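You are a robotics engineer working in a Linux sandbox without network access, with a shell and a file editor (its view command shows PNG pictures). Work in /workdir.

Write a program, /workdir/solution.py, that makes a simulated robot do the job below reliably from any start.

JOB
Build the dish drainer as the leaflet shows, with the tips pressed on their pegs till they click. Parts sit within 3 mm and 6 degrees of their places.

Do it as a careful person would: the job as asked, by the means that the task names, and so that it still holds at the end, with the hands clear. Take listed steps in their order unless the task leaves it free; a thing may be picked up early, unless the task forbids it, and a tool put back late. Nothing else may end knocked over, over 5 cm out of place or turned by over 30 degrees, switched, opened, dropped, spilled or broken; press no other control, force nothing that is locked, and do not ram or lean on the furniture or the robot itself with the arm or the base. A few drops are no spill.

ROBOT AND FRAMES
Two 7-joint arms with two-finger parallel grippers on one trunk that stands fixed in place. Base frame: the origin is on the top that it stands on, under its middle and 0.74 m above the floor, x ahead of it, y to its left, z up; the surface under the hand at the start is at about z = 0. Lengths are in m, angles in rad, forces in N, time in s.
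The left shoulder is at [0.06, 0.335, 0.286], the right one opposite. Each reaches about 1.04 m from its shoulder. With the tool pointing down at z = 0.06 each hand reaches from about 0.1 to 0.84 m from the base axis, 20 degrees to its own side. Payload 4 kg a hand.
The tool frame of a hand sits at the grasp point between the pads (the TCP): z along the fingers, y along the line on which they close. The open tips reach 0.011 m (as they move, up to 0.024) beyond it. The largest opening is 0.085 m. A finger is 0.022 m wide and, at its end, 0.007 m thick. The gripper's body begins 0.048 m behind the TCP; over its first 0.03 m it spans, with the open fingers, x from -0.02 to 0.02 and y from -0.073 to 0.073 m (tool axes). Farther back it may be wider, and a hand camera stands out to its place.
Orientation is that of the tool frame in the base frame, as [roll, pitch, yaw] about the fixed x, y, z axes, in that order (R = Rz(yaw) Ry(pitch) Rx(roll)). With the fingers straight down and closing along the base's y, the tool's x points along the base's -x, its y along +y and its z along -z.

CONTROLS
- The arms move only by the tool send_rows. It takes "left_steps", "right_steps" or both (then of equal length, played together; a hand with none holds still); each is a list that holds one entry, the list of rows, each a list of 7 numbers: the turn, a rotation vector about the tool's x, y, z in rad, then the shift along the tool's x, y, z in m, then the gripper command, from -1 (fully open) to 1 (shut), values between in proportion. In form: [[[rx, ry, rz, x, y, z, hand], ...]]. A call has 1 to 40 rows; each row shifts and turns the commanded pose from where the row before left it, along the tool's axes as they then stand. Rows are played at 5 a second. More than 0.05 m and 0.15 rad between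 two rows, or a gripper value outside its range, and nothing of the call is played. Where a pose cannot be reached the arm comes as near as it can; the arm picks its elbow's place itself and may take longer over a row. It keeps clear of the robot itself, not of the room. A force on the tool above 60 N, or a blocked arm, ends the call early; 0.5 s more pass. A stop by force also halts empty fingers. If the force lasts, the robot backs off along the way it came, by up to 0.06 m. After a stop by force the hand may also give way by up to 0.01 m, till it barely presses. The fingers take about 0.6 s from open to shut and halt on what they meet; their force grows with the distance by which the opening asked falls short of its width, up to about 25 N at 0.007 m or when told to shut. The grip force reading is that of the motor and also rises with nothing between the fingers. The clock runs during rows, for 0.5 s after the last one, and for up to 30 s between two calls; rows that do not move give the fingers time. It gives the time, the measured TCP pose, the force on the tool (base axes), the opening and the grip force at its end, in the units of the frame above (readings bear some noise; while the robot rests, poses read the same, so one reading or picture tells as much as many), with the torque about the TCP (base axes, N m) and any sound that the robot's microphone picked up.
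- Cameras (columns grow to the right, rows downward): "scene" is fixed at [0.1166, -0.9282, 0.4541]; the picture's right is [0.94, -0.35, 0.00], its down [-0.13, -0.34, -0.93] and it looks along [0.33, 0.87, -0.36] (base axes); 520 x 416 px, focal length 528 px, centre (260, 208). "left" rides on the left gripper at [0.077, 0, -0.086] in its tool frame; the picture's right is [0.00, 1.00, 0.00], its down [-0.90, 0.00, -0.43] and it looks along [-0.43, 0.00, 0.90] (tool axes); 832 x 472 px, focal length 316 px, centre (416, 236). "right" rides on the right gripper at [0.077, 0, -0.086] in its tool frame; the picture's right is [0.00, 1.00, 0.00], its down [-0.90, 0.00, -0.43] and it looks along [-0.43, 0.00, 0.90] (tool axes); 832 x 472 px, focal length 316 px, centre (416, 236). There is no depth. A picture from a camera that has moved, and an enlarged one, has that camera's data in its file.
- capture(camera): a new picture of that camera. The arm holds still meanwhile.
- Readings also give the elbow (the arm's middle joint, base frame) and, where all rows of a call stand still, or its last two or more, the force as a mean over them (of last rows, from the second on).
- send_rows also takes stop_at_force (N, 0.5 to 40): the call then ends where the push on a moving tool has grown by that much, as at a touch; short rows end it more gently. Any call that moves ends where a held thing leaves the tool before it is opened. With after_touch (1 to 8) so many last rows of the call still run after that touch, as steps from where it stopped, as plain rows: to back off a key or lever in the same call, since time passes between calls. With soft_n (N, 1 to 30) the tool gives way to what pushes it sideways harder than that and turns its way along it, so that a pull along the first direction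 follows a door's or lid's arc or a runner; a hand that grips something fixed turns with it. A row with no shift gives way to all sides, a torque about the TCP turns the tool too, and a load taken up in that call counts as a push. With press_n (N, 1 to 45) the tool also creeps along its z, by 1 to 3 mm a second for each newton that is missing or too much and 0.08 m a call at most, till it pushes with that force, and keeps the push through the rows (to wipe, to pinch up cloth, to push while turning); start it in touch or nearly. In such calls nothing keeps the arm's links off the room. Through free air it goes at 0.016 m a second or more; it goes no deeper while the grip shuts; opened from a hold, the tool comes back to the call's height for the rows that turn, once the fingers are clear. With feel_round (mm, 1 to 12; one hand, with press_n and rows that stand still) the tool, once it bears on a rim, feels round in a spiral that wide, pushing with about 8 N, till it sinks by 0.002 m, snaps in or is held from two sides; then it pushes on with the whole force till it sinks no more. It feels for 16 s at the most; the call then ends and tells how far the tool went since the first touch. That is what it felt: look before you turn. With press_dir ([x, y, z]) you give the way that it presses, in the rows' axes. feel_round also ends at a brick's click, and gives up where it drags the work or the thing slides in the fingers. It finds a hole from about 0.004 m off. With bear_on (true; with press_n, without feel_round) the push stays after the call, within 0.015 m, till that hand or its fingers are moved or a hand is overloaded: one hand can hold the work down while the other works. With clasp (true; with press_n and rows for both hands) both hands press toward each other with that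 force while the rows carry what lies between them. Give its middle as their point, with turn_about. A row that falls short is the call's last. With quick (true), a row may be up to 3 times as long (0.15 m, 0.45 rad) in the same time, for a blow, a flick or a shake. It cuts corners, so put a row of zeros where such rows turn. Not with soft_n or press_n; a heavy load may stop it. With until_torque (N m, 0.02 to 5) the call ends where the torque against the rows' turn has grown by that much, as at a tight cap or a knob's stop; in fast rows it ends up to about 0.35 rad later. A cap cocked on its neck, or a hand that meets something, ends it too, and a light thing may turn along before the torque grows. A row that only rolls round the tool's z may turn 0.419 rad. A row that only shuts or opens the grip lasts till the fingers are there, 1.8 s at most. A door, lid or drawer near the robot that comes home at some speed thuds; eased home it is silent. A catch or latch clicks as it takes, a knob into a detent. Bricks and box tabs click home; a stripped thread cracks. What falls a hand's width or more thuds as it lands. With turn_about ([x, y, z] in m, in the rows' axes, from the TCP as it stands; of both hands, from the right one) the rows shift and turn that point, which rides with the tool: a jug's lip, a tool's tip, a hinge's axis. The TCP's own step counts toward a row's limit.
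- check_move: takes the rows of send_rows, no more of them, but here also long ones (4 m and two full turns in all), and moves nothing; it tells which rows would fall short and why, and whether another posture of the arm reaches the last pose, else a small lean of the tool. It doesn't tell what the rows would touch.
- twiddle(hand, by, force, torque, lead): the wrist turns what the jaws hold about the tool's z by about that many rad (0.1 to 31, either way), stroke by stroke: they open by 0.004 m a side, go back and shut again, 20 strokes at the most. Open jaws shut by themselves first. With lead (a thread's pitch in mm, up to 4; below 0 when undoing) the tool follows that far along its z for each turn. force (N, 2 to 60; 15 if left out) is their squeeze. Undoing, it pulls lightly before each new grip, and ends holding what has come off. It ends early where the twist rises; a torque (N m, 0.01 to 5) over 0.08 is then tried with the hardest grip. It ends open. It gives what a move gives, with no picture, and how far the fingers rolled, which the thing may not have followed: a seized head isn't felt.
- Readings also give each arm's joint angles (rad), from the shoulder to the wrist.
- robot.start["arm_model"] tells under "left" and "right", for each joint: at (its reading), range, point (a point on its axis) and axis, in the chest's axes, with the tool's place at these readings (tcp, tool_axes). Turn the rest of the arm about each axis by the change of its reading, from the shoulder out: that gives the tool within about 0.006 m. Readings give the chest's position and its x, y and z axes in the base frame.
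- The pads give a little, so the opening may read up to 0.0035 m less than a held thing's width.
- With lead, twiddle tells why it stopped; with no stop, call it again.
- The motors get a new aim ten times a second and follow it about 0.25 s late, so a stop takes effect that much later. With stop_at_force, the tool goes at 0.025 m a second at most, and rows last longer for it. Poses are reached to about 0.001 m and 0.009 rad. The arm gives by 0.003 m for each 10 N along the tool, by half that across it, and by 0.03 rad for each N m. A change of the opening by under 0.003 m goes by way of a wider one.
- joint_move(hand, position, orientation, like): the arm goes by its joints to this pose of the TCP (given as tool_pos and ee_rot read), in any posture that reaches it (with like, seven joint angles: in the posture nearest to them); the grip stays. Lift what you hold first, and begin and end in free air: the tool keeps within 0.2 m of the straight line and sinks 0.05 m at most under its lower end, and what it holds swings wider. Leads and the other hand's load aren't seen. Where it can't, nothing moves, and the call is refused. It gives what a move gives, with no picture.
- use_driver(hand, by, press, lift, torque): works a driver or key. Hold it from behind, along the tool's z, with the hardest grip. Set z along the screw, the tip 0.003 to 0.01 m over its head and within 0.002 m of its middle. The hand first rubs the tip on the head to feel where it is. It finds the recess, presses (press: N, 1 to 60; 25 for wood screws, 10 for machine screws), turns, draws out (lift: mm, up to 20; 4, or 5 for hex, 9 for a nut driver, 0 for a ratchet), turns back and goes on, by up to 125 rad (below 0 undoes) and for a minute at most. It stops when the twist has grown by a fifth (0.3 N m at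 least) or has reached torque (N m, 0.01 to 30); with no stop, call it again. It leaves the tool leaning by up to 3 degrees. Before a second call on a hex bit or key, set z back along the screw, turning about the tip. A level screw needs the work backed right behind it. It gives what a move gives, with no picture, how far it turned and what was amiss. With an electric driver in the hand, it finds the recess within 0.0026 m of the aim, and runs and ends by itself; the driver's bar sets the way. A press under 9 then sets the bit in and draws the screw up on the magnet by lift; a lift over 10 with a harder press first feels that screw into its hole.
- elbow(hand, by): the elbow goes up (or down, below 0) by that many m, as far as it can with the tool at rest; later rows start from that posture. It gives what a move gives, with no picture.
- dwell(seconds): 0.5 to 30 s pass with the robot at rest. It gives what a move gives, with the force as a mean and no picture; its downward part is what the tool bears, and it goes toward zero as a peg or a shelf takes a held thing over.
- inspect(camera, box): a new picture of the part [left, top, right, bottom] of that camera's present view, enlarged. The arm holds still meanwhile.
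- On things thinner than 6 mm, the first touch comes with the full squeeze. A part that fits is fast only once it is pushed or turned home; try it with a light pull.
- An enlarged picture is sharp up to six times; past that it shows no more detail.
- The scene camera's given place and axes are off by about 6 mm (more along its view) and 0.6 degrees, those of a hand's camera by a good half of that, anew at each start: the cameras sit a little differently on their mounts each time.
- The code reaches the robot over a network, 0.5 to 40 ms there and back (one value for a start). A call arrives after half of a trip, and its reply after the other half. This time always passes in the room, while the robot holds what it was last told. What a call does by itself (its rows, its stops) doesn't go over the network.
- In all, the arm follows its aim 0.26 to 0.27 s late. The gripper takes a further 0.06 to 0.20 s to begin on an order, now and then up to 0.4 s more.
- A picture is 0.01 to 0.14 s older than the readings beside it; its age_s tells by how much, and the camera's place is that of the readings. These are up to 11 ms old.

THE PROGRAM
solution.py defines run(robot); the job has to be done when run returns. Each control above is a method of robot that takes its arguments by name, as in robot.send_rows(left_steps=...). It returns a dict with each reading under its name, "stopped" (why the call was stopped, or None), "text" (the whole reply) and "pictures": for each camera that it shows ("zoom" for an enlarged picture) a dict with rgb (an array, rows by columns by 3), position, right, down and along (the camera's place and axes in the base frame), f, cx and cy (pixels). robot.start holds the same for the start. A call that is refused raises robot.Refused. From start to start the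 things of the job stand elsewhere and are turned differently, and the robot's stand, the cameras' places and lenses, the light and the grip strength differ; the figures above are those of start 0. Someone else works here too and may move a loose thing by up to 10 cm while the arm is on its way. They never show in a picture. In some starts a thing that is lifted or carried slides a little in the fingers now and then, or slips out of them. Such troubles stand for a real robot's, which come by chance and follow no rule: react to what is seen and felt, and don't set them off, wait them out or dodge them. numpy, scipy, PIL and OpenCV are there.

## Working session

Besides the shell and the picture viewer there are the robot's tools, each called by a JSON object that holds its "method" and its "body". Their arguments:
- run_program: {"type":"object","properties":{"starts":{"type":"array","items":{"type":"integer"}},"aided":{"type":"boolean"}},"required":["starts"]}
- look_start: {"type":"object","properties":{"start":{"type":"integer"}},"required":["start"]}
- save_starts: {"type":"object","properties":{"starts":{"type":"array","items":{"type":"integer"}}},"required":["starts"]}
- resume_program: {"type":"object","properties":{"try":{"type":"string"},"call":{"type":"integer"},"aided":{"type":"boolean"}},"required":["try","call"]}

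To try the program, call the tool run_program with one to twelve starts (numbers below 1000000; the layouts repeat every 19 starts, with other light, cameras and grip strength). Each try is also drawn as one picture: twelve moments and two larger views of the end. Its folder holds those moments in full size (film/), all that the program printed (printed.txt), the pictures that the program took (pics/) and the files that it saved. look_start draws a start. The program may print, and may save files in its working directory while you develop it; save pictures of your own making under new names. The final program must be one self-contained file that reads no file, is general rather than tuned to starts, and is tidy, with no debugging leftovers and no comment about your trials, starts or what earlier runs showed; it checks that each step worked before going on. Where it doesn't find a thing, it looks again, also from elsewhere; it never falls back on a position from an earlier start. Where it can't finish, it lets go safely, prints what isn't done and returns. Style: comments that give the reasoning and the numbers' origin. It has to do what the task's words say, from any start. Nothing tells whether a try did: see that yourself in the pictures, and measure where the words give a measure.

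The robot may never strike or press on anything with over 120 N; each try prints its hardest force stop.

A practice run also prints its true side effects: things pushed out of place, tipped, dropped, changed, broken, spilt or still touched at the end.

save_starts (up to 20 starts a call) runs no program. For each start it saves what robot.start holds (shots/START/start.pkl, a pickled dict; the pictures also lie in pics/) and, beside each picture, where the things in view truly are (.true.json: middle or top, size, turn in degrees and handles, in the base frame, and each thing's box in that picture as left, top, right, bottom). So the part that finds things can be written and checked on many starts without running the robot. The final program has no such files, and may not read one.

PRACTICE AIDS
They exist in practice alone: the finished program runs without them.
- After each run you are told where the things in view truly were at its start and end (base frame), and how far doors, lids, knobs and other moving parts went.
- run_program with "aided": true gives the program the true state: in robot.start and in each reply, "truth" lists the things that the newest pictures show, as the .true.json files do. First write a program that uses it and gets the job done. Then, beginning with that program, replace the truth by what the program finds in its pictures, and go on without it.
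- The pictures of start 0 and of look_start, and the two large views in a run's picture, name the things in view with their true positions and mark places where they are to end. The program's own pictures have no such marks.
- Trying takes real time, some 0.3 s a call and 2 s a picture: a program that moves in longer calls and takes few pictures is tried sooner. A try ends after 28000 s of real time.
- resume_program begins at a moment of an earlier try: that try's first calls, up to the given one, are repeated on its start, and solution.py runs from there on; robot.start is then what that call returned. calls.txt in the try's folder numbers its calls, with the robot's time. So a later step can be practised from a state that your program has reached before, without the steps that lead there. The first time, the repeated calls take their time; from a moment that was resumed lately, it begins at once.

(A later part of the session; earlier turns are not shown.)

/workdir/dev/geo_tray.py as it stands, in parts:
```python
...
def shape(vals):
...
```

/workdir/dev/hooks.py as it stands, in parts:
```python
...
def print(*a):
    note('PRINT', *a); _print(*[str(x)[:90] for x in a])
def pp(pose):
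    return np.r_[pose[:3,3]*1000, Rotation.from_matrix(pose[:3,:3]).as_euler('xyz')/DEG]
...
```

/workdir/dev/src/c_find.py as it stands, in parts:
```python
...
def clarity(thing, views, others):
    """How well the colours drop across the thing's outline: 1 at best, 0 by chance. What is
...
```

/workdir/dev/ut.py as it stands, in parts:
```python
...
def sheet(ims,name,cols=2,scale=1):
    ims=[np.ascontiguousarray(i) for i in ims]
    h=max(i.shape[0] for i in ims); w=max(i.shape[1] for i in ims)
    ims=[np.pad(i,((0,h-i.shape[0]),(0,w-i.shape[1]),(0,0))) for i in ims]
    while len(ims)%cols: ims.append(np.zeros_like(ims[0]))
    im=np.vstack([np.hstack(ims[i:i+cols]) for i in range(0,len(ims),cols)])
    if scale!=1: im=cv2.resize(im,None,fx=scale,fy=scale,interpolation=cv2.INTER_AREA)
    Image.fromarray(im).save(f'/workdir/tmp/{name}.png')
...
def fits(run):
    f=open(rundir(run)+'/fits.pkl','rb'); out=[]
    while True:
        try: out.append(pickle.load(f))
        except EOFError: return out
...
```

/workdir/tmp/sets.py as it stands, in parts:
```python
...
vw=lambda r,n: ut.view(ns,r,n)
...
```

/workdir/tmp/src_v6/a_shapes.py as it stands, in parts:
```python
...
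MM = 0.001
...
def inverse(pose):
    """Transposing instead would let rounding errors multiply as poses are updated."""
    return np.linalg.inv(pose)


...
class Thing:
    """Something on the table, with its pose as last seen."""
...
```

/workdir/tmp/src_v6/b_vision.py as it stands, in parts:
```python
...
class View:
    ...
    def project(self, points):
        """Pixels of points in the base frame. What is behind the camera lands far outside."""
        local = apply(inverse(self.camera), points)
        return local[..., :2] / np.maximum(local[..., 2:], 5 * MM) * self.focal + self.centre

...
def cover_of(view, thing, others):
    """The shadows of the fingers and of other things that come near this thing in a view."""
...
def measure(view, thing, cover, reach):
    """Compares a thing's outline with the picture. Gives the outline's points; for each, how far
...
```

```bash
cd /workdir; cat dev/src/g_job.py; cat dev/hooks.py
```

```text
# ---------------------------------------------------------------------------------------------
# The job
# ---------------------------------------------------------------------------------------------

ATTEMPTS = 10
WELL_PLACED, TOLERANCE = 2.3 * MM, 3 * MM  # a part that is further off than the first is set right
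# The aim is good to about a millimetre. If it misses twice, it is shifted by this much (mm).
NUDGES = [(0, 0), (0, 0), (0, 1), (0, -1), (1, 0), (-1, 0)]


class Job(Bench):
    # Taking a part and letting it go

    def reach_in(self, grip, goal):
        """Brings the open fingers round a part by feel, truing their aim 32 mm before it."""
        arm, before = grip.arm, backed(goal, 0.032)
        if not arm.feel_toward(before, 8):
            arm.settle(before, within=0.8 * MM)
            if not arm.feel(goal[:3, 3] - arm.pose[:3, 3], 6) and distance(arm.pose, goal) > 3 * MM:
                arm.settle(goal, within=1.5 * MM)
        if distance(arm.pose, goal) > 4 * MM:
            note('  blocked !!', (arm.pose - goal)[:3, 3] * 1000)  # LOG
            arm.failed.append(goal)
            raise self.lose(grip.thing, "the fingers met something on their way to it")

    def shut(self, grip, goal):
        arm = grip.arm
        if grip.site.flat:
            arm.feel([0, 0, -6 * MM], 2, MM)
        arm.set_opening(0)
        note('  closed', arm.opening * 1000, arm.read('grip_force'), arm.read('force'), (arm.pose - goal)[:3, 3] * 1000)  # LOG
        if arm.opening < EMPTY or abs(arm.opening - grip.site.width) > 3.5 * MM:
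            arm.set_opening(grip.opening)
            raise self.lose(grip.thing, "the fingers did not shut on it")
        # The pads square the part up and centre it; along them it stays where it was.
        grip.held = shift(*(inverse(arm.pose) @ goal)[:3, 3] * [1, 0, 1]) @ grip.held
        grip.thing.holder = None
        self.grip = grip

    def take(self, grip):
        """Grips a part and lifts it. Someone may move it meanwhile, so it is looked at from close
        by and once more between the fingers."""
        arm, thing, holder = grip.arm, grip.thing, grip.thing.holder
        note('  grip', arm.side, 'cost', grip.cost, 'site', grip.site.frame[:3, 3] * 1000, grip.opening * 1000, grip.short * 1000, pp(grip.tool_for(grip.start)), pp(grip.tool_for(grip.goal)), self.state['clock'])  # LOG
        thing.pose = grip.start
        self.take_over(arm)
        arm.set_opening(grip.opening)
        self.go(arm, backed(grip.tool_for(thing.pose), 0.07))
        if holder:
            self.follow_holder(holder, arm.look())
        view = arm.look(thing.corners())
        refit(thing, [view], self.things(), 6)
        note('  pre-pick', pp(inverse(grip.start) @ thing.pose))  # LOG
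        if is_gone(thing, [view], self.things()):
            raise self.lose(thing, "it is not where it was")
        grip.start, goal = thing.pose, grip.tool_for(thing.pose)
        if hand_clearance(goal, grip.opening, cloud_of(self.things(thing))) < -MM:
            raise Trouble("the hand has no room there")
        self.reach_in(grip, goal)
        if is_gone(thing, [arm.look(thing.corners())], self.things(), 0.6):  # it is dark there
            raise self.lose(thing, "it is not between the fingers")
        self.shut(grip, goal)
        stuck = arm.feel([0, 0, 0.035], 20, 5 * MM)
        self.move(arm, [])
        # The holders are so light that only a look tells whether one has come along.
        if stuck or (holder and is_gone(holder, [arm.look()], self.things(), 0.7)):
            arm.failed.append(goal)
            arm.feel_toward(goal, 5, 3 * MM)
            self.let_go()
            thing.holder = holder
            raise self.lose(thing, "it is caught on something")

    def withdraw(self, grip):
        arm = grip.arm
        arm.set_opening(min(grip.site.width + EXIT_ROOM, FULL_OPENING))
        self.move(arm, straight(arm.pose, backed(arm.pose, 0.07), 0.015))

    def let_go(self):
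        grip, self.grip = self.grip, None
        grip.thing.pose = grip.arm.pose @ grip.held
        self.withdraw(grip)

    def hand_over(self, seat):
        """Passes the held part to the other hand, which takes it from its top."""
        given = self.grip
        thing, arm = given.thing, self.other(given.arm)
        self.go(given.arm, given.tool_for(given.goal))
        self.measure_held(given.arm.look(), True)
        grip = seat_grip([arm], thing, seat.pose(self.tray), cloud_of(self.things(thing)),
                         giver=given.arm.hand())
        if grip is None:
            given.arm.failed.append(given.arm.pose)
            raise Trouble("the other hand can't take it over")
        note('  taker', arm.side, 'cost', grip.cost, 'site', grip.site.frame[:3, 3] * 1000, pp(grip.tool_for(grip.start)), pp(grip.tool_for(grip.goal)), self.state['clock'])  # LOG
        likeness = inverse(thing.pose) @ grip.start
        self.take_over(arm)
        arm.set_opening(grip.opening)
        self.go(arm, backed(grip.tool_for(grip.start), 0.07))
        self.measure_held(arm.look(thing.corners()), True)
        goal = grip.tool_for(thing.pose @ likeness)
        self.reach_in(grip, goal)
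        self.shut(grip, goal)
        # If it should not go in, it can't be set down where it was taken.
        spots = free_poses(thing.kind, np.eye(4), self.area, cloud_of(self.things(thing)))
        grip.start = min(spots, key=lambda spot: pose_cost(arm, grip.tool_for(spot)))
        self.withdraw(given)
        self.take_over(arm)

    def measure_held(self, view, search):
        """Finds the part in the fingers. Between flat pads it can slide and pitch; it can also
        roll on a hoop's round sleeve or in a small pinch. `search` is for when it may have done
        so. Gives the share of its outline that lies on edges."""
        grip = self.grip
        thing, pads = grip.thing, grip.site.frame
        believed = grip.arm.pose @ grip.held
        loose = thing.kind.endswith("hoop") or grip.site.flat
        rolls = (0, -4, 4, -8, 8, -13, 13) if loose and thing.kind != "peg" else (0,)
        starts = [believed] + [believed @ shift(z=-3 * MM) @ about(pads, turn(roll * DEG, pitch * DEG))
                               for roll in rolls for pitch in (0, -8, 8) if search]
        spread = spread_of(2, 0.7, 2, 3 if loose else 0.7, 3.5, 1.5 if grip.site.flat else 0.7)
        thing.pose, share, length = best_fit(thing.kind, starts, [view], self.things(thing),
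                                             spread * (1 if search else 0.6), pads)
        change = step_of(inverse(believed @ pads) @ thing.pose @ pads)  # LOG
        note('  held', change * [1e3, 1e3, 1e3, 57.3, 57.3, 57.3], share, length, view.number, '!!' if np.abs(change / spread_of(2, 2, 2, 2.5, 2.5, 2.5)).max() > 1 else '')  # LOG
        grip.held = inverse(grip.arm.pose) @ thing.pose
        return share

    def sink(self, goal, height, force, stride):
        """Lowers the part to `height` over where the tool's pose `goal` has it, or till it meets
        something. Gives how far over that place it then is."""
        grip = self.grip
        foot = grip.held[:3, 3]

        def gap():
            return apply(grip.arm.pose, foot)[2] - apply(goal, foot)[2]

        if gap() > height:
            grip.arm.feel([0, 0, height - gap()], force, stride)
            self.check_hold()
        note('  sink', round(height * 1000), force, '->', (apply(grip.arm.pose, foot) - apply(goal, foot)) * 1000, grip.arm.read('force'))  # LOG
        return gap()

    def set_down(self, pose, short=0.0):
        """Puts the held part down at a pose outside the drainer. It may tip or roll there, so it
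        has to be looked for afterwards."""
        grip = self.grip
        self.take_over(grip.arm)
        self.go(grip.arm, raised(grip.tool_for(pose), 0.04))
        self.measure_held(grip.arm.look(), True)
        goal = grip.tool_for(pose)
        grip.arm.settle(raised(goal, 0.03), grip.held[:3, 3])
        self.sink(goal, short or -2 * MM, 3, 2 * MM)
        self.lose(grip.thing, "")
        self.let_go()

    def shove(self, thing):
        """Pushes a part that no hand can get round to where it has more room."""
        stroke = shove_for(self.arms, thing, cloud_of(self.things(thing)))
        if stroke is None:
            self.lose(thing, "")
            raise DeadEnd("there is none that a hand can get at")
        arm, first, last = stroke
        note('  shove !!', arm.side, pp(first), pp(last))  # LOG
        self.take_over(arm)
        arm.set_opening(0)
        self.go(arm, raised(first, 0.09))
        self.lose(thing, "")
        if not arm.feel([0, 0, -0.05], 4, 5 * MM):
            arm.settle(raised(first, 0.04))
            # Only a touch tells the floor's height well enough to get hold of a flat divider.
            arm.feel([0, 0, -0.044], 2, 1.5 * MM)
            arm.follow([raised(arm.pose, 1.5 * MM)])
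        if distance(arm.pose, first) < 5 * MM:
            arm.feel((last - first)[:3, 3], 4)
            arm.follow([shift(*(first - last)[:3, 3] * 2 * MM / distance(first, last)) @ arm.pose])
        else:
            arm.failed.append(first)
        note('  shoved to', pp(arm.pose), arm.read('force'))  # LOG
        self.move(arm, straight(arm.pose, raised(arm.pose, 0.13), 0.015))

    # Putting it in

    def home_for(self, seat, thing):
        return nearest_like(seat.kind, seat.pose(self.tray), thing.pose)

    def aim(self, seat, nudge):
        """Measures the part in the fingers and its seat in one enlarged picture, so that the
        errors of arm and camera cancel, and puts the part 4 mm over the seat's mouth. Gives the
        tool's pose with the part at home."""
        grip = self.grip
        arm, thing = grip.arm, grip.thing
        for _ in range(3):
            home = self.home_for(seat, thing)
            before = grip.tool_for(home)
            view = arm.look(np.vstack([thing.corners(), Thing(thing.kind, home).corners(),
                                       box_round(home, 45, 45, (20,))]))
            if self.measure_held(view, False) < 0.7:
                self.measure_held(view, True)
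            for base in seat.bases(self.tray):
                pose, share, length = fit(base, [view], self.things(), spread_of(1.5, 1.5, yaw=0.4),
                                          2.5 * MM, shift(*home[:3, 3]))
                note('  base', base.kind, (pp(pose) - pp(base.pose))[[0, 1, 5]], share, length)  # LOG
                if share > 0.6:
                    base.pose = pose
            goal = grip.tool_for(self.home_for(seat, thing))
            aside = shift(*home[:3, :2] @ nudge * MM)
            arm.settle(aside @ raised(goal, seat.depth + 0.004), grip.held[:3, 3])
            self.check_hold()
            if distance(goal, before) < 2 * MM:
                break
        return goal

    def enter(self, seat, goal):
        """Tells whether the part went 5 mm into its seat."""
        inside = seat.depth - 5 * MM
        if self.sink(goal, inside, 3, 1.2 * MM) < inside + 1.5 * MM:
            return True
        note('  on the rim !!')  # LOG
        if seat.kind.endswith("hoop"):
            # Feeling round would turn it in the fingers; a little more push may slide it in.
            return self.sink(goal, inside, 6, 1.2 * MM) < inside + 1.5 * MM
        self.grip.arm.press(3, 2, feel_round=3)
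        return self.sink(goal, inside, 3, 1.2 * MM) < inside + 2.5 * MM

    def push_home(self, seat, goal):
        """Brings a part that has entered its seat down. Tells whether it may be let go."""
        arm = self.grip.arm
        if seat.kind == "tip":
            # Lifting a tip that is on would draw the peg out, so it is let go in any case.
            arm.heard = ""
            for force in (4, 10, 14, 18, 24):
                if "snap" not in arm.heard:
                    self.sink(goal, -8 * MM if force > 4 else 0, force, 2 * MM)
            seat.clicked = "snap" in arm.heard
            return True
        # The arm drifts sideways under load, so the last bit is taken slowly and lightly.
        for _ in range(3):
            if self.sink(goal, 3 * MM, 5, 2.5 * MM) < 4.5 * MM \
                    and self.sink(goal, -2 * MM, 2.5, 1 * MM) < 2.5 * MM:
                break
            note('  stuck !!')  # LOG
            arm.press(4, 6, soft_n=1.5)
        else:
            return False
        if seat.kind.endswith("hoop"):
            # The holes' play lets a hoop lean by 4 degrees. A slight twist lays its legs along
            # the holes' walls, and it then stays upright.
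            arm.twist(0.12)
        return True

    def place(self, seat):
        grip = self.grip
        arm = grip.arm
        for attempt, nudge in enumerate(NUDGES):
            over = raised(grip.tool_for(nearest_like(seat.kind, seat.pose(self.tray), grip.goal)),
                          seat.depth + 0.04)
            if attempt == 0 or distance(arm.pose, over) > 0.03:
                self.go(arm, over)
            view = arm.look()
            self.measure_held(view, True)
            if not self.follow_drainer(view) and attempt % 2 == 0:
                self.find_drainer_again()
                continue
            over = raised(grip.tool_for(self.home_for(seat, grip.thing)), seat.depth + 0.008)
            blocked = arm.feel_toward(over, 8)
            self.move(arm, [])
            if not blocked:
                goal = self.aim(seat, nudge)
                if self.enter(seat, goal) and self.push_home(seat, goal):
                    return
            note('  again !!', blocked)  # LOG
            height = max(over[2, 3] + 0.025 - arm.pose[2, 3], 0.01)
            self.move(arm, straight(arm.pose, raised(arm.pose, height), 0.005))
        arm.failed.append(over)
        raise Trouble("it does not go in")

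    # Checking it

    def misfit(self, seat, thing, views):
        """Finds a part in its seat and gives how far its middle is from its place, or None if the
        views show that it isn't there."""
        home = self.home_for(seat, thing)
        pivot = shift(z=seat.depth / 2)
        hoop = thing.kind.endswith("hoop")
        starts = [home @ about(pivot, turn(x=roll * DEG)) for roll in ((0, -3, 3) if hoop else (0,))]
        spread = spread_of(1, 1, 0.7, 2, 1, 0 if thing.kind in ROUND_KINDS else 2)
        pose, share, length = best_fit(thing.kind, starts + [thing.pose], views, self.things(thing),
                                       spread, pivot)
        seen = Thing(thing.kind, pose)
        miss = np.linalg.norm(seen.middle() - Thing(thing.kind, home).middle())
        note('  placed', seat.name, pp(inverse(home) @ pose), 'miss', miss * 1000, share, length, '!!' if miss > WELL_PLACED else '')  # LOG
        if is_gone(seen, views, self.things(thing)):
            return None
        # A part that sits well stands level, whatever tilt the fit has left.
        thing.pose = pose if hoop or miss > WELL_PLACED else shift(*(pose - home)[:2, 3]) @ home
        return miss

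    def correct(self, seat, thing):
        """Takes hold of a part that stands badly in its seat and pushes it home again. The fingers
        come upright, halfway between where it is and where it belongs."""
        home = self.home_for(seat, thing)
        upright = Thing(thing.kind, raised(home, max(thing.pose[2, 3] - home[2, 3], 0)))
        grip = choose_grip(self.arms, upright, firm_sites(thing.kind), [home],
                           cloud_of(self.things(thing)), EASY)
        if grip is None:
            note('  no grip to correct !!')  # LOG
            return False
        arm, grip.thing = grip.arm, thing
        note('  correcting', arm.side, grip.cost, grip.opening)  # LOG
        pinch = apply(grip.start, grip.site.frame[:3, 3])
        aside = (apply(thing.pose @ inverse(upright.pose), pinch) - pinch) * [0.5, 0.5, 1]
        pick = shift(*aside) @ grip.tool_for(grip.start)
        self.take_over(arm)
        arm.set_opening(grip.opening)
        self.go(arm, backed(pick, 0.05))
        self.reach_in(grip, pick)
        self.shut(grip, pick)
        self.check_hold()
        goal = grip.tool_for(self.home_for(seat, thing))
        arm.settle(raised(goal, max(arm.pose[2, 3] - goal[2, 3], 2 * MM)))
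        self.push_home(seat, goal)
        self.let_go()
        return True

    def finish(self, seat, thing, views=None):
        """Checks a part that is in its seat and sets it right."""
        miss = 0.0
        for attempt in range(4):
            if seat.clicked:
                thing.pose, miss = seat.pose(self.tray), 0.0
                break
            views = views or [self.working.look(thing.corners())]
            miss = self.misfit(seat, thing, views)
            if miss is None or miss > WELL_PLACED:  # putting it in may have shifted the drainer
                self.follow_drainer(self.working.look())
                miss = self.misfit(seat, thing, views)
            if miss is None:
                raise self.lose(thing, "it is not in its seat")
            good = miss < WELL_PLACED and seat.kind != "tip"
            if good or attempt == 3 or not self.correct(seat, thing):
                break
            views = None
        self.loose.remove(thing)
        seat.part = thing
        seat.done = miss < TOLERANCE and (seat.clicked or seat.kind != "tip")

    # Choosing what to do next

    def is_in(self, seat, thing):
        x, y, z = (thing.pose - seat.pose(self.tray))[:3, 3]
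        return lean(thing.pose) < 12 * DEG and np.hypot(x, y) < 6 * MM and z < seat.depth - 4 * MM

    def next_grip(self, seat, parts):
        """The best grip on one of the parts, and where it leads: to the "seat", to the other
        "hand" or to the "table". A part that has fallen over or onto the tray comes first, since
        it may be in the way."""
        home = seat.pose(self.tray)
        fallen = [thing for thing in parts if lean(thing.pose) > 15 * DEG or (
            np.abs(apply(inverse(self.tray.pose), thing.middle())[:2]) < (0.18, 0.105)).all()]
        for group in (fallen, [thing for thing in parts if thing not in fallen]):
            clouds = [cloud_of(self.things(thing)) for thing in group]
            best, limit = None, DEAREST
            for plan, leads_to in ((seat_grip, "seat"), (handover_grip, "hand")):
                for thing, cloud in zip(group, clouds):
                    grip = plan(self.arms, thing, home, cloud, limit)
                    if grip:
                        best, limit = (grip, leads_to), grip.cost
                if limit < EASY:
                    break
            for thing, cloud in zip(group, clouds):
                if limit > 3 * EASY:
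                    grip = stopover_grip(self.arms, thing, home, cloud, self.area)
                    if grip and (grip.cost < limit or not best):
                        return grip, "table"
            if best:
                return best
        return None, None

    def advance(self, seat):
        """Does the next thing that brings a part nearer to the seat."""
        if self.grip:
            self.set_down(self.grip.start)
        if not self.astray and not any(thing.kind == seat.kind for thing in self.loose):
            self.astray = Thing(seat.kind, self.tray.pose)
        if self.astray:
            self.search()
        self.take_over(self.working)
        parts = [thing for thing in self.loose if thing.kind == seat.kind]
        for thing in parts:
            if self.is_in(seat, thing):
                return self.finish(seat, thing, self.look_round(thing.middle(), 0.14, thing.corners()))
        if parts:
            grip, leads_to = self.next_grip(seat, parts)
            if grip is None:
                return self.shove(parts[-1])
            note('  leads to', leads_to) if leads_to != 'seat' else None  # LOG
            self.take(grip)
            if leads_to == "table":
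                return self.set_down(grip.goal, grip.short)
            if leads_to == "hand":
                self.hand_over(seat)
            self.place(seat)
            self.let_go()
            self.finish(seat, grip.thing)

    def fill(self, seat):
        dead_ends = 0
        for _ in range(ATTEMPTS):
            if seat.part or dead_ends == 2:
                return
            try:
                self.advance(seat)
            except Trouble as trouble:
                print(f"{seat.name}: {trouble}")
                dead_ends += isinstance(trouble, DeadEnd)
                arm = self.working
                if not (self.grip and self.grip.arm is arm) and self.is_out(arm):
                    arm.follow(straight(arm.pose, backed(arm.pose, 0.05), 0.015))
                checkpoint(self.working.robot, self, 'trouble')  # LOG

    def inspect(self):
        """Later work may have shifted a part, so those that carry no others are looked at again
        at the end. The tips are known to be on by their clicks."""
        views = self.look_round(self.tray.middle(), 0.24, box_round(self.tray.pose, 175, 100, (0, 115)))
        for view in views:
            self.follow_drainer(view)
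        bases = [base for seat in self.seats if seat.part for base in seat.on]
        for seat in self.seats:
            if seat.part and not seat.clicked and seat not in bases:
                miss = self.misfit(seat, seat.part, views)
                if miss is None or miss > TOLERANCE:
                    self.loose.append(seat.part)
                    seat.part, seat.done = None, False
                    self.fill(seat)

    def stand_clear(self):
        """Lets go of what may still be held, once it bears on something, and parks the hand."""
        if self.grip:
            self.grip.arm.feel([0, 0, -self.grip.arm.pose[2, 3]], 3)
            self.let_go()
        if self.working:
            self.take_over(self.working)
            self.go(self.working, self.rest_pose(self.working))

    def build(self):
        self.get_bearings()
        for seat in self.seats:
            checkpoint(self.working.robot, self, seat.name)  # LOG
            note(seat.name)  # LOG
            if all(base.part for base in seat.on):
                self.fill(seat)
        if self.grip:
            self.set_down(self.grip.start)
        checkpoint(self.working.robot, self, 'inspect')  # LOG
        self.inspect()


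def run(robot):
    robot = Counting(robot)  # LOG
    job = Job(robot)
    for step in (job.build, job.stand_clear):
        try:
            step()
        except Trouble as trouble:
            print(trouble)
    undone = [seat.name for seat in job.seats if not seat.done]
    print(f"Not done: {', '.join(undone)}." if undone else "The drainer is built.")


# ---- practice only ----
import pickle, time
_t0 = time.time()
_look = Arm.look
_count = [0]
_tag = ['']
def _saving_look(self, points=None):
    v = _look(self, points)
    _count[0] += 1
    v.number = _count[0]
    pickle.dump(dict(side=self.side, jpg=cv2.imencode('.jpg', v.rgb.astype(np.uint8), [cv2.IMWRITE_JPEG_QUALITY, 98, cv2.IMWRITE_JPEG_SAMPLING_FACTOR, cv2.IMWRITE_JPEG_SAMPLING_FACTOR_444])[1], stated=v.stated, f=v.stated_focal, centre=v.centre, tool=v.tool, opening=self.opening, offset=self.lens.offset, scale=self.lens.scale, tag=_tag[0]), open(f'v{_count[0]:03d}.pkl', 'wb'))
    return v
Arm.look = _saving_look
np.set_printoptions(suppress=True, precision=4, linewidth=200)
_print = print
def note(*a):
    with open('log.txt','a') as f: _print(*[np.round(x,2) if isinstance(x,(np.ndarray,float,np.floating)) else x for x in a], file=f)
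def print(*a):
    note('PRINT', *a); _print(*[str(x)[:90] for x in a])
def pp(pose):
    return np.r_[pose[:3,3]*1000, Rotation.from_matrix(pose[:3,:3]).as_euler('xyz')/DEG]
def from_truth(truth):
    names={'drainer rail':'rail','tall plate hoop':'tall hoop','low plate hoop':'low hoop','glass peg':'peg','peg tip':'tip','cutlery cup':'cup','cup divider':'divider'}
    out=[]
    for t in truth:
        k=names.get(t['name'])
        if k: out.append(Thing(k,shift(t['centre'][0],t['centre'][1],t['foot_top_z'][0])@turn(z=(t['yaw']+(90 if k=='cup' else 0))*DEG)))
    return out

_fit = fit
_fits = []
def fit(thing, views, others, spread, reach=4 * MM, frame=None):
    r = _fit(thing, views, others, spread, reach, frame)
    with open('fits.pkl', 'ab') as f:
        pickle.dump(dict(kind=thing.kind, start=thing.pose, views=[v.number for v in views], others=[(o.kind, o.pose) for o in others if o is not thing], spread=spread, reach=reach, frame=frame, result=r), f)
    return r

import base64, zlib, io
class Counting:
    def __init__(self, robot, n=0): self._r = robot; self.calls = n; self.start = robot.start; self.Refused = robot.Refused
    def __getattr__(self, name):
        f = getattr(self._r, name)
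        def g(*a, **k):
            self.calls += 1
            return f(*a, **k)
        return g
class _P(pickle.Pickler):
    def persistent_id(self, o):
        if isinstance(o, Counting): return ('robot',)
        if isinstance(o, list):
            for k, v in SHAPES.items():
                if o is v: return ('shape', k)
        if isinstance(o, type) and globals().get(o.__name__) is o and o.__name__ in ('Job','Arm','Lens','Thing','Seat','Solid','Grip','View','Site'): return ('class', o.__name__)
        if isinstance(o, np.ndarray) and o.ndim == 3 and o.size > 100000: return ('image', o.shape)
def checkpoint(robot, obj, name=''):
    b = io.BytesIO(); _P(b).dump(obj)
    open(f'ck{robot.calls:04d}.bin', 'wb').write(zlib.compress(b.getvalue()))
    note('CHECKPOINT', robot.calls, name, 'real', int(time.time() - _t0))
def restore(robot, text):
    class U(pickle.Unpickler):
        def persistent_load(self, p):
            return robot if p[0] == 'robot' else SHAPES[p[1]] if p[0] == 'shape' else globals()[p[1]] if p[0] == 'class' else np.zeros(p[1], np.uint8)
    return U(io.BytesIO(zlib.decompress(base64.b64decode(text)))).load()
```

```bash
cd /workdir; cat dev/pl.sh; cat tmp/sets.py; cat tmp/t44.py; cat dev/ut.py; dev/pl.sh 023_start157 150 | awk '/^divider 1/{p=1} p' | head -120
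```

```text
#!/bin/bash
cat /workdir/runs/$1*/log.txt | tr -s ' ' | cut -c1-${2:-200}
import sys,time,json,itertools; sys.path.insert(0,'/workdir/dev')
from ut import *
import ut
ns=full(); globals().update({k:v for k,v in ns.items() if k not in ('view','print')})
vw=lambda r,n: ut.view(ns,r,n)
def truth(s):
    T={}
    for f in glob.glob(f'/workdir/shots/{s%19}/pics/*.true.json'):
        for t in json.load(open(f))['things']: T[(t['name'],tuple(t['centre']))]=t
    return list(T.values())
def survey(run):
    d=rundir(run); vs=[vw(run,k) for k in range(1,7)]
    for f in sorted(glob.glob(d+'/v*.pkl'))[::-1]:
        p=pickle.load(open(f,'rb'))
        for v in vs:
            if v.side==p['side'] and v.lens.scale==1: v.lens.offset=p['offset']; v.lens.scale=p['scale']
        if all(v.lens.scale!=1 for v in vs): break
    for k,v in enumerate(vs): v.number=k+1
    return vs
RUNS=['015_start%d'%s for s in (101,102,103)]+['017_start%d'%s for s in range(105,117) if s!=108]
from sets import *
r='022_start147'
F=[f for f in fits(r) if f['kind']!='drainer']
sheet([shown(ns,r,n,(620,360),F) for n in (94,95,96,97,98,100)],'a',2)
for n in range(93,101): v=vw(r,n); print(n,pp(v.tool).round(1))
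import pickle,numpy as np,glob,cv2
from PIL import Image
def ld(run,n):
    return pickle.load(open(glob.glob(f'/workdir/runs/{run}*/{n}.pkl')[0],'rb'))
def sheet(ims,name,cols=2,scale=1):
    ims=[np.ascontiguousarray(i) for i in ims]
    h=max(i.shape[0] for i in ims); w=max(i.shape[1] for i in ims)
    ims=[np.pad(i,((0,h-i.shape[0]),(0,w-i.shape[1]),(0,0))) for i in ims]
    while len(ims)%cols: ims.append(np.zeros_like(ims[0]))
    im=np.vstack([np.hstack(ims[i:i+cols]) for i in range(0,len(ims),cols)])
    if scale!=1: im=cv2.resize(im,None,fx=scale,fy=scale,interpolation=cv2.INTER_AREA)
    Image.fromarray(im).save(f'/workdir/tmp/{name}.png')
def back(p,uv,z):
    d=p['along']+p['right']*(uv[0]-p['cx'])/p['f']+p['down']*(uv[1]-p['cy'])/p['f']
    return p['position']+d*(z-p['position'][2])/d[2]
def lib(*parts):
    ns={}
    exec(''.join(open(f).read() for f in sorted(glob.glob('/workdir/dev/src/*.py')) if not parts or f.split('/')[-1][0] in parts),ns)
    return ns
def loadview(ns,path,cal=True):
    d=pickle.load(open(path,'rb')); v=ns['View'].__new__(ns['View'])
    v.rgb=cv2.imdecode(d['jpg'],1).astype(np.float32); v.size=np.array(v.rgb.shape[1::-1]); v.stated=d['stated']; v.stated_focal=d['f']; v.centre=d['centre']
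    v.lens=ns['Lens']()
    if cal: v.lens.offset=d['offset']; v.lens.scale=d['scale']
    v.tool=d['tool']; v.fingers=ns['Thing']('fingers',v.tool,ns['finger_shape'](round(d['opening']*1000))); v.slopes={}; v.side=d['side']; v.tag=d['tag']; v.opening=d['opening']
    return v
def overlay(ns,v,things,others=(),fingers=False):
    im=v.rgb.astype(np.uint8).copy()
    for t in things:
        cover=ns['shadows'](v,[o for o in list(things)+list(others) if o is not t]+[v.fingers])
        for look,(P,n) in ns['outline'](v,t,cover,3).items():
            for q in v.project(P): im[int(round(q[1])),int(round(q[0]))]=(255,0,0)
    if fingers:
        for s in ns['shadows'](v,[v.fingers]): cv2.polylines(im,[s.pixels.clip(-5000,5000).astype(np.int32)],True,(0,255,0))
    return im
def rundir(run): return glob.glob(f'/workdir/runs/{run}*')[0]
def fits(run):
    f=open(rundir(run)+'/fits.pkl','rb'); out=[]
    while True:
        try: out.append(pickle.load(f))
        except EOFError: return out
def view(ns,run,n): return loadview(ns,rundir(run)+f'/v{n:03d}.pkl')
def shown(ns,run,n,size=(700,420),F=None):
    v=view(ns,run,n); fs=[f for f in (F or fits(run)) if f['views']==[n]]
    T=ns['Thing']; im=overlay(ns,v,[T(f['kind'],f['result'][0]) for f in fs],[T(*o) for o in fs[0]['others'] if o[0] not in ('robot','hand') and o[0] not in [f['kind'] for f in fs]] if fs else [])
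    k=min(size[0]/im.shape[1],size[1]/im.shape[0])
    return cv2.resize(im,None,fx=k,fy=k,interpolation=cv2.INTER_AREA)
def full():
    ns={}; exec(''.join(open(f).read() for f in sorted(glob.glob('/workdir/dev/src/*.py')))+open('/workdir/dev/hooks.py').read(),ns); ns['fit']=ns['_fit']; ns['note']=lambda *a: print(*[np.round(x,2) if isinstance(x,(np.ndarray,float)) else x for x in a]); return ns
def loadck(ns,run,call):
    import base64
    return ns['restore'](None,base64.b64encode(open(rundir(run)+f'/ck{call:04d}.bin','rb').read()))
def crop(ns,r,n,kind,half=0.04,size=(480,400),F=None,which=0,draw=False,gamma=1):
    v=view(ns,r,n); F=[f for f in (F or fits(r)) if f['views']==[n] and f['kind']==kind]
    T=ns['Thing']; t=T(kind,F[which]['start']); p=v.project(t.middle()); s=half/v.pixel_size(t.middle()); k=size[0]/2/s
    M=np.float32([[k,0,size[0]/2-p[0]*k],[0,k,size[1]/2-p[1]*k]])
    im=cv2.warpAffine((255*(v.rgb/255)**gamma).astype(np.uint8),M,size,flags=cv2.INTER_CUBIC)
    if draw:
        t=T(kind,F[which]['result'][0]) if draw==2 else t
        for look,(P,nn) in ns['outline'](v,t,ns['cover_of'](v,t,[T(*o) for o in F[which]['others'] if o[0] not in ('robot','hand') and not (o[0]==kind and np.abs(o[1]-t.pose)[:3,3].max()<.015)]),1.5).items():
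            for q in v.project(P)@M[:,:2].T+M[:,2]: cv2.circle(im,(int(q[0]),int(q[1])),1,(255,0,0),-1)
    return im
divider 1
 grip right cost 0.09 site [ 0. 0. 80.] 16.0 0.0 [ 457.89 -193.77 97.64 -180. -0. 91.51] [ 395.67 -106.98 101.13 180. 0. 90.4 ] 765.3
 holder [-0.65 -0.38 0.08] 0.62 0.46 
 pre-pick [-0.39 2.19 -0. 0. 0. 0.08]
 there? [-0.03 2.01 -0.02 1.24 0.04 -0.13] 0.8 0.75 0.1 117 
 there? [ 0.04 -3.27 0.02 -1.99 -0.19 -0.35] 0.95 0.68 0.12 118 
 closed 3.8 26.1 [-0.3 -0.1 0.1] [ 0.63 0.23 -0.54]
 there? [ 0.14 4.42 -0.23 0.82 1.15 0.06] 0.91 0.9 0.44 119 
PRINT divider 1: it is caught on something
CHECKPOINT 549 trouble real 971
 found full peg holder with divider, divider (369 -195 0 | 0 0 -88) 0.71 (447 -111 0 | 0 0 3) 0.08
 grip right cost 0.39 site [ 0. 0. 80.] 16.0 0.0 [ 415.73 -194.64 97.55 -180. -0. -88.52] [ 395.67 -106.98 101.13 180. 0. 90.4 ] 802.7
 holder [1.94 0.22 0.08] 0.92 0.44 
 pre-pick [-0.48 1.32 -0. -0. 0. 0.08]
 there? [ 0. -0.79 -0. -0.49 -0.04 0.05] 0.56 0.47 0.1 124 !!
 there? [ 0.26 1.33 0.01 -1.11 0.24 0.13] 0.51 0.55 0.13 125 !!
 closed 3.9 26.0 [ 0. -0.2 -0.5] [ 0.57 -0.34 -1.25]
 there? [-0.02 -2.11 -0.56 0.47 -1.36 0. ] 0.94 0.78 0.43 126 
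 held [ 0.21 -0.36 -0.18 -0.21 -1.28 -0.27] 0.8 0.12 127 
 drainer [ 0.21 0.25 -0.11] 0.72 1.7 
 held [ 0.07 -0.19 0.21 0.23 0.28 0.07] 0.87 0.14 128 
 base cup [-0.02 -0. 0.43] 0.71 0.87
 sink 72 3 -> [-0.03 0.28 72.55] [-0.6 -0.2 -0.4]
 sink 3 5 -> [-0.53 1.98 2.45] [ 0.4 0.1 -0.4]
 sink -2 2.5 -> [-0.12 2. 0.85] [-0.2 -0.3 0. ]
 placed divider 1 [-0.61 0.5 -0.29 0.2 -0.82 0.05] miss 1.35 1.0 0.1 
 there? [-0.02 0. 0.02 0. -0.04 -0.01] 1.0 0.94 0.1 129 
CHECKPOINT 586 divider 2 real 1029
divider 2
 grip right cost 0.7 site [ 0. 0. 80.] 16.0 0.0 [ 464.86 -193.75 97.45 179.79 -0. -88.64] [ 438.2 -106.32 101.13 -180. -0. -89.28] 843.0
 holder [-1.85 -0.14 0.17] 0.92 0.47 
 pre-pick [-0.38 1.9 -0.01 0. 0. 0.17]
 there? [-0.07 0.65 0.03 0.42 -0.01 -1.07] 0.87 0.81 0.1 131 
 there? [-0.23 -0.34 -0.02 -0.1 -0.16 -0. ] 0.75 0.68 0.12 132 
 closed 4.0 26.2 [-0.3 0. -0.1] [ 0.93 -0.23 0.65]
 there? [-0.02 3.81 -0.5 0.44 -1.54 -0.29] 0.99 0.84 0.46 133 
 held [ 0.11 -0.2 0.12 -0.22 0.02 -0.25] 0.79 0.13 134 
 drainer [ 0.38 0.98 -0.26] 0.81 2.01 
 held [-0.04 0.12 0.05 -0.11 -0.25 0.04] 0.66 0.13 135 
 held [ 0.86 0.11 -2.68 0.18 4.83 -0.12] 0.7 0.14 135 !!
 base cup [ 0.18 -0.01 -0.27] 0.8 0.84
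 held [-0.62 0.02 -0.14 -0.21 2.54 -0.01] 0.7 0.14 136 !!
 base cup [-0.05 -0.19 0. ] 0.77 0.85
 sink 72 3 -> [ 1.2 0.19 71.79] [-0.3 -0.2 0.1]
 sink 3 5 -> [ 1.5 0.19 71.29] [-0.8 -0.1 0.3]
 stuck !!
 sink 3 5 -> [ 0.8 -0.42 71.09] [-0.5 -0.3 1.4]
 stuck !!
 sink 3 5 -> [ 1.19 -0.13 71.1 ] [ 0. -1. 1.9]
 stuck !!
 again !! None
 held [ 0.43 -0.25 0.11 0.03 -1.08 0. ] 0.7 0.14 137 
 drainer [-0.05 -0.1 0.17] 0.78 2.35 
 held [-0.15 0.29 0.05 -0.13 0.17 0.07] 0.66 0.14 138 
 held [-0.9 0.06 -0.56 -0.09 2.92 0.34] 0.65 0.15 138 !!
 base cup [-0.25 0.16 -0.06] 0.79 0.85
 sink 72 3 -> [ 1.09 -0.15 70.36] [-1.5 0.4 1.5]
 sink 3 5 -> [ 0.86 0.15 70.26] [-0.1 -0.8 0.5]
 stuck !!
 sink 3 5 -> [ 1.35 -0.23 70.26] [-0.7 -0.4 1.4]
 stuck !!
 sink 3 5 -> [ 1.65 0.02 70.17] [-0.2 0.1 0.8]
 stuck !!
 again !! None
 held [ 0.33 0.07 -2.79 0.13 -8.21 -0.18] 0.66 0.13 139 !!
 drainer [-0.16 0.06 0.18] 0.78 2.41 
 held [-0.64 -0.15 -0.3 0.06 2.94 0.1 ] 0.72 0.14 140 !!
 base cup [ 0.29 0.09 -0.32] 0.71 0.84
 sink 72 3 -> [-1.37 0.32 70.69] [ 0.6 -0.1 0.6]
 sink 3 5 -> [-1.28 -0.28 68.49] [-0.5 -1. 0.2]
 stuck !!
 sink 3 5 -> [-0.97 0.29 68.39] [-0.3 0.2 0.9]
 stuck !!
 sink 3 5 -> [-1.17 0.89 68.69] [0.2 0.5 0.5]
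 stuck !!
 again !! None
 held [ 0.12 0.25 0.04 0.06 -0.12 -0.11] 0.68 0.14 141 
 drainer [-0.47 -0.14 0.04] 0.79 2.27 
 held [-0.47 -0.35 -0.07 -0.21 3.28 0.24] 0.68 0.14 142 !!
 held [ 0.53 0.04 0.67 -0.05 0.72 0.14] 0.68 0.15 142 
 base cup [ 0.37 0.16 -0.03] 0.76 0.84
 sink 72 3 -> [ 0.78 -0.3 70.67] [ 0.1 0.3 -0.3]
 sink 3 5 -> [ 0.88 -0.2 68.17] [-0.1 -0.6 -0.5]
 stuck !!
 sink 3 5 -> [ 1.18 0.08 68.08] [-0.2 -0.5 1.1]
 stuck !!
 sink 3 5 -> [ 1.28 0.45 67.99] [-0.6 -0.3 1.5]
 stuck !!
 again !! None
 held [ 0.09 0.37 0.02 0.21 -0.03 -0.1 ] 0.63 0.14 143 
 drainer [ 0.17 0.18 -0.13] 0.81 2.41 
 held [ 0.04 -0.19 0.02 -0.29 0.23 -0.06] 0.59 0.15 144 
 held [-0.77 -0.03 -0.21 -0.03 3.72 0.09] 0.62 0.15 144 !!
 base cup [ 0.21 -0.11 0.24] 0.8 0.85
 sink 72 3 -> [-0.92 1.23 70.58] [-0.7 -0.4 -0.9]
 sink 3 5 -> [-0.22 1.93 67.88] [ 0.2 -0.1 1.8]
 stuck !!
 sink 3 5 -> [-0.03 2.53 67.88] [ 0.7 -0.2 1.1]
 stuck !!
 sink 3 5 -> [ 0.27 3.21 67.79] [-1. -1.2 2.4]
 stuck !!
 again !! None
 held [ 0.29 0.38 -2.66 0.2 -8.21 -0.07] 0.67 0.14 145 !!
 drainer [ 0.02 -0.1 -0.04] 0.76 2.53 
 held [ 0.07 -0.24 0.05 -0.09 0.24 0.03] 0.68 0.14 146 
 held [-0.84 -0.18 -0.21 0.1 4.37 0.08] 0.64 0.15 146 !!
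 base cup [-0. 0.03 0.02] 0.81 0.84
 sink 72 3 -> [ 0.69 -0.55 71.5 ] [ 0.4 -0.4 -0.5]
 sink 3 5 -> [ 0.49 0.05 65.3 ] [-0.3 -0.2 0.1]
 stuck !!
 sink 3 5 -> [ 0.89 0.94 65.2 ] [0.1 0.1 0.7]
 stuck !!
 sink 3 5 -> [ 0.09 1.64 65.3 ] [-0.1 0.3 1. ]
 stuck !!
 again !! None
PRINT divider 2: it does not go in
CHECKPOINT 687 trouble real 1269
 held [-0.02 0.28 0.19 -0.44 -0. 0.13] 0.8 0.15 147 
 sink -2 3 -> [ 0.44 -0.5 -3.83] [-0.4 0.3 -0.9]
 there? [ 0.14 3.62 -0.18 0.68 -0.39 -0.09] 0.89 0.77 1.36 150 
```

```bash
cd /workdir/tmp; cat > t46.py <<'E'
from sets import *
r='023_start157'
F=[f for f in fits(r) if f['kind']!='drainer']
ims=[]
for n in (128,135,136,138):
    v=vw(r,n); im=(255*(v.rgb/255)**0.7).astype(np.uint8); print(n,im.shape)
    k=min(800/im.shape[1],460/im.shape[0]); ims.append(cv2.resize(im,None,fx=k,fy=k,interpolation=cv2.INTER_AREA))
sheet(ims,'a',2)
E
python t46.py
```

```text
128 (472, 832, 3)
135 (472, 832, 3)
136 (472, 832, 3)
138 (472, 832, 3)
```

View /workdir/tmp/a.png

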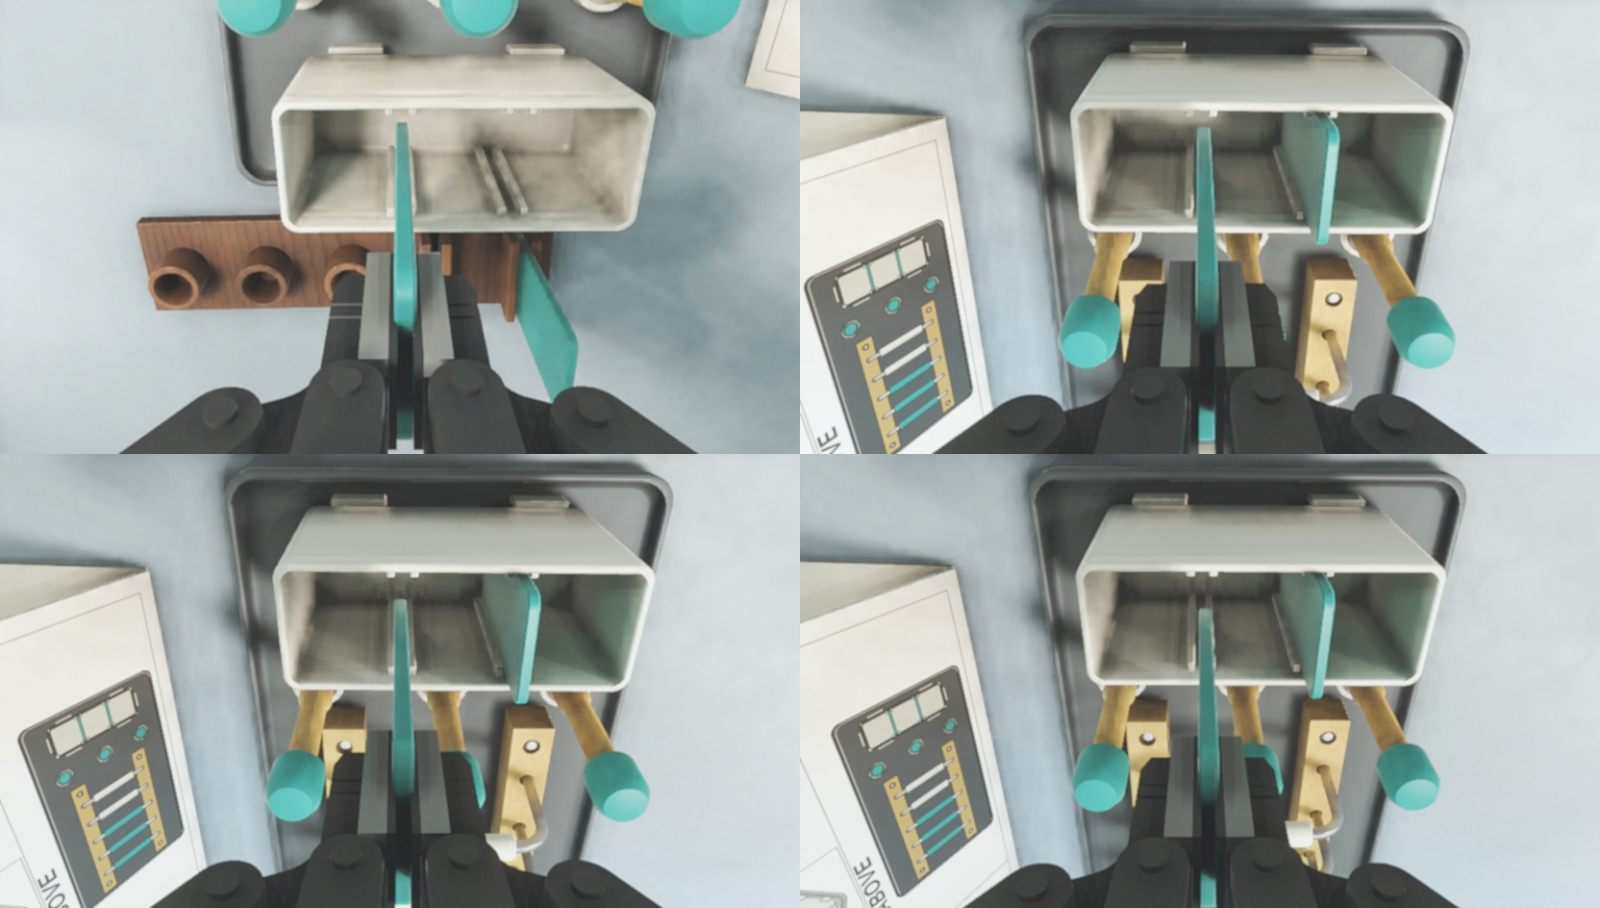

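```bash
cd /workdir/tmp; cat > t47.py <<'E'
from sets import *
r='023_start157'
F=[f for f in fits(r) if f['kind']=='divider']
ims=[]
for n in (135,138):
    v=vw(r,n); fs=[f for f in F if f['views']==[n]]
    for f in fs[:5]:
        pose,share,length=f['result']
        t=Thing('divider',pose); oth=[Thing(*o) for o in f['others'] if o[0] not in ('robot','hand')]
        print(n,pp(inverse(fs[0]['start'])@f['start']).round(1),pp(inverse(fs[0]['start'])@pose).round(1),round(share,2),round(length,3),round(clarity(t,[v],oth),2))
        k=2.2; M=np.float32([[k,0,80-420*k],[0,k,-90*k]])
        im=cv2.warpAffine((255*(v.rgb/255)**0.7).astype(np.uint8),M,(160,850),flags=cv2.INTER_CUBIC)
        P,w,d,found=measure(v,t,cover_of(v,t,oth),0.4*MM)
        for q,ww,ff in zip(v.project(P)@M[:,:2].T+M[:,2],w,found): cv2.circle(im,(int(q[0]),int(q[1])),1,(255,0,0) if ff and abs(ww)<0.4*MM else (255,255,0),-1)
        ims.append(im)
sheet(ims,'a',10)
E
python t47.py
```

```text
135 [ 0.  0.  0. -0.  0. -0.] [ 0.3 -0.   0.  -0.1 -0.3  0. ] 0.66 0.128 0.77
135 [ 0.3 -0.   0.  -0.1 -0.3  0. ] [ 0.3 -0.   0.1 -0.1 -0.3  0.1] 0.67 0.127 0.74
135 [ 0.3 -0.  -3.  -0.1 -0.3  0. ] [ 1.3 -0.  -2.8 -0.2 -0.7  0.2] 0.64 0.128 0.54
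135 [11.5 -0.  -2.1 -0.1 -8.3  0.1] [ 8.8  0.  -2.6 -0.2 -6.6  0. ] 0.6 0.126 0.48
135 [-10.8  -0.1  -2.2  -0.1   7.7   0. ] [-5.6  0.3 -2.4  0.1  4.6 -0.1] 0.7 0.138 0.5
138 [ 0.  0.  0. -0.  0.  0.] [-0.4  0.1  0.1 -0.1  0.2  0.1] 0.66 0.14 0.45
138 [-0.4  0.1  0.1 -0.1  0.2  0.1] [-5.4  0.  -0.4 -0.2  3.1  0.4] 0.65 0.145 0.42
138 [-0.4  0.1 -2.9 -0.1  0.2  0.1] [-4.2  0.  -3.1 -0.3  2.6  0.4] 0.67 0.146 0.33
138 [10.7  0.1 -2.2 -0.1 -7.8  0.1] [10.6  0.4 -1.9 -0.  -7.5  0.1] 0.73 0.127 0.5
138 [-11.5   0.1  -2.1  -0.1   8.2   0. ] [-4.8  0.  -2.6 -0.3  4.   0.3] 0.65 0.148 0.39
```

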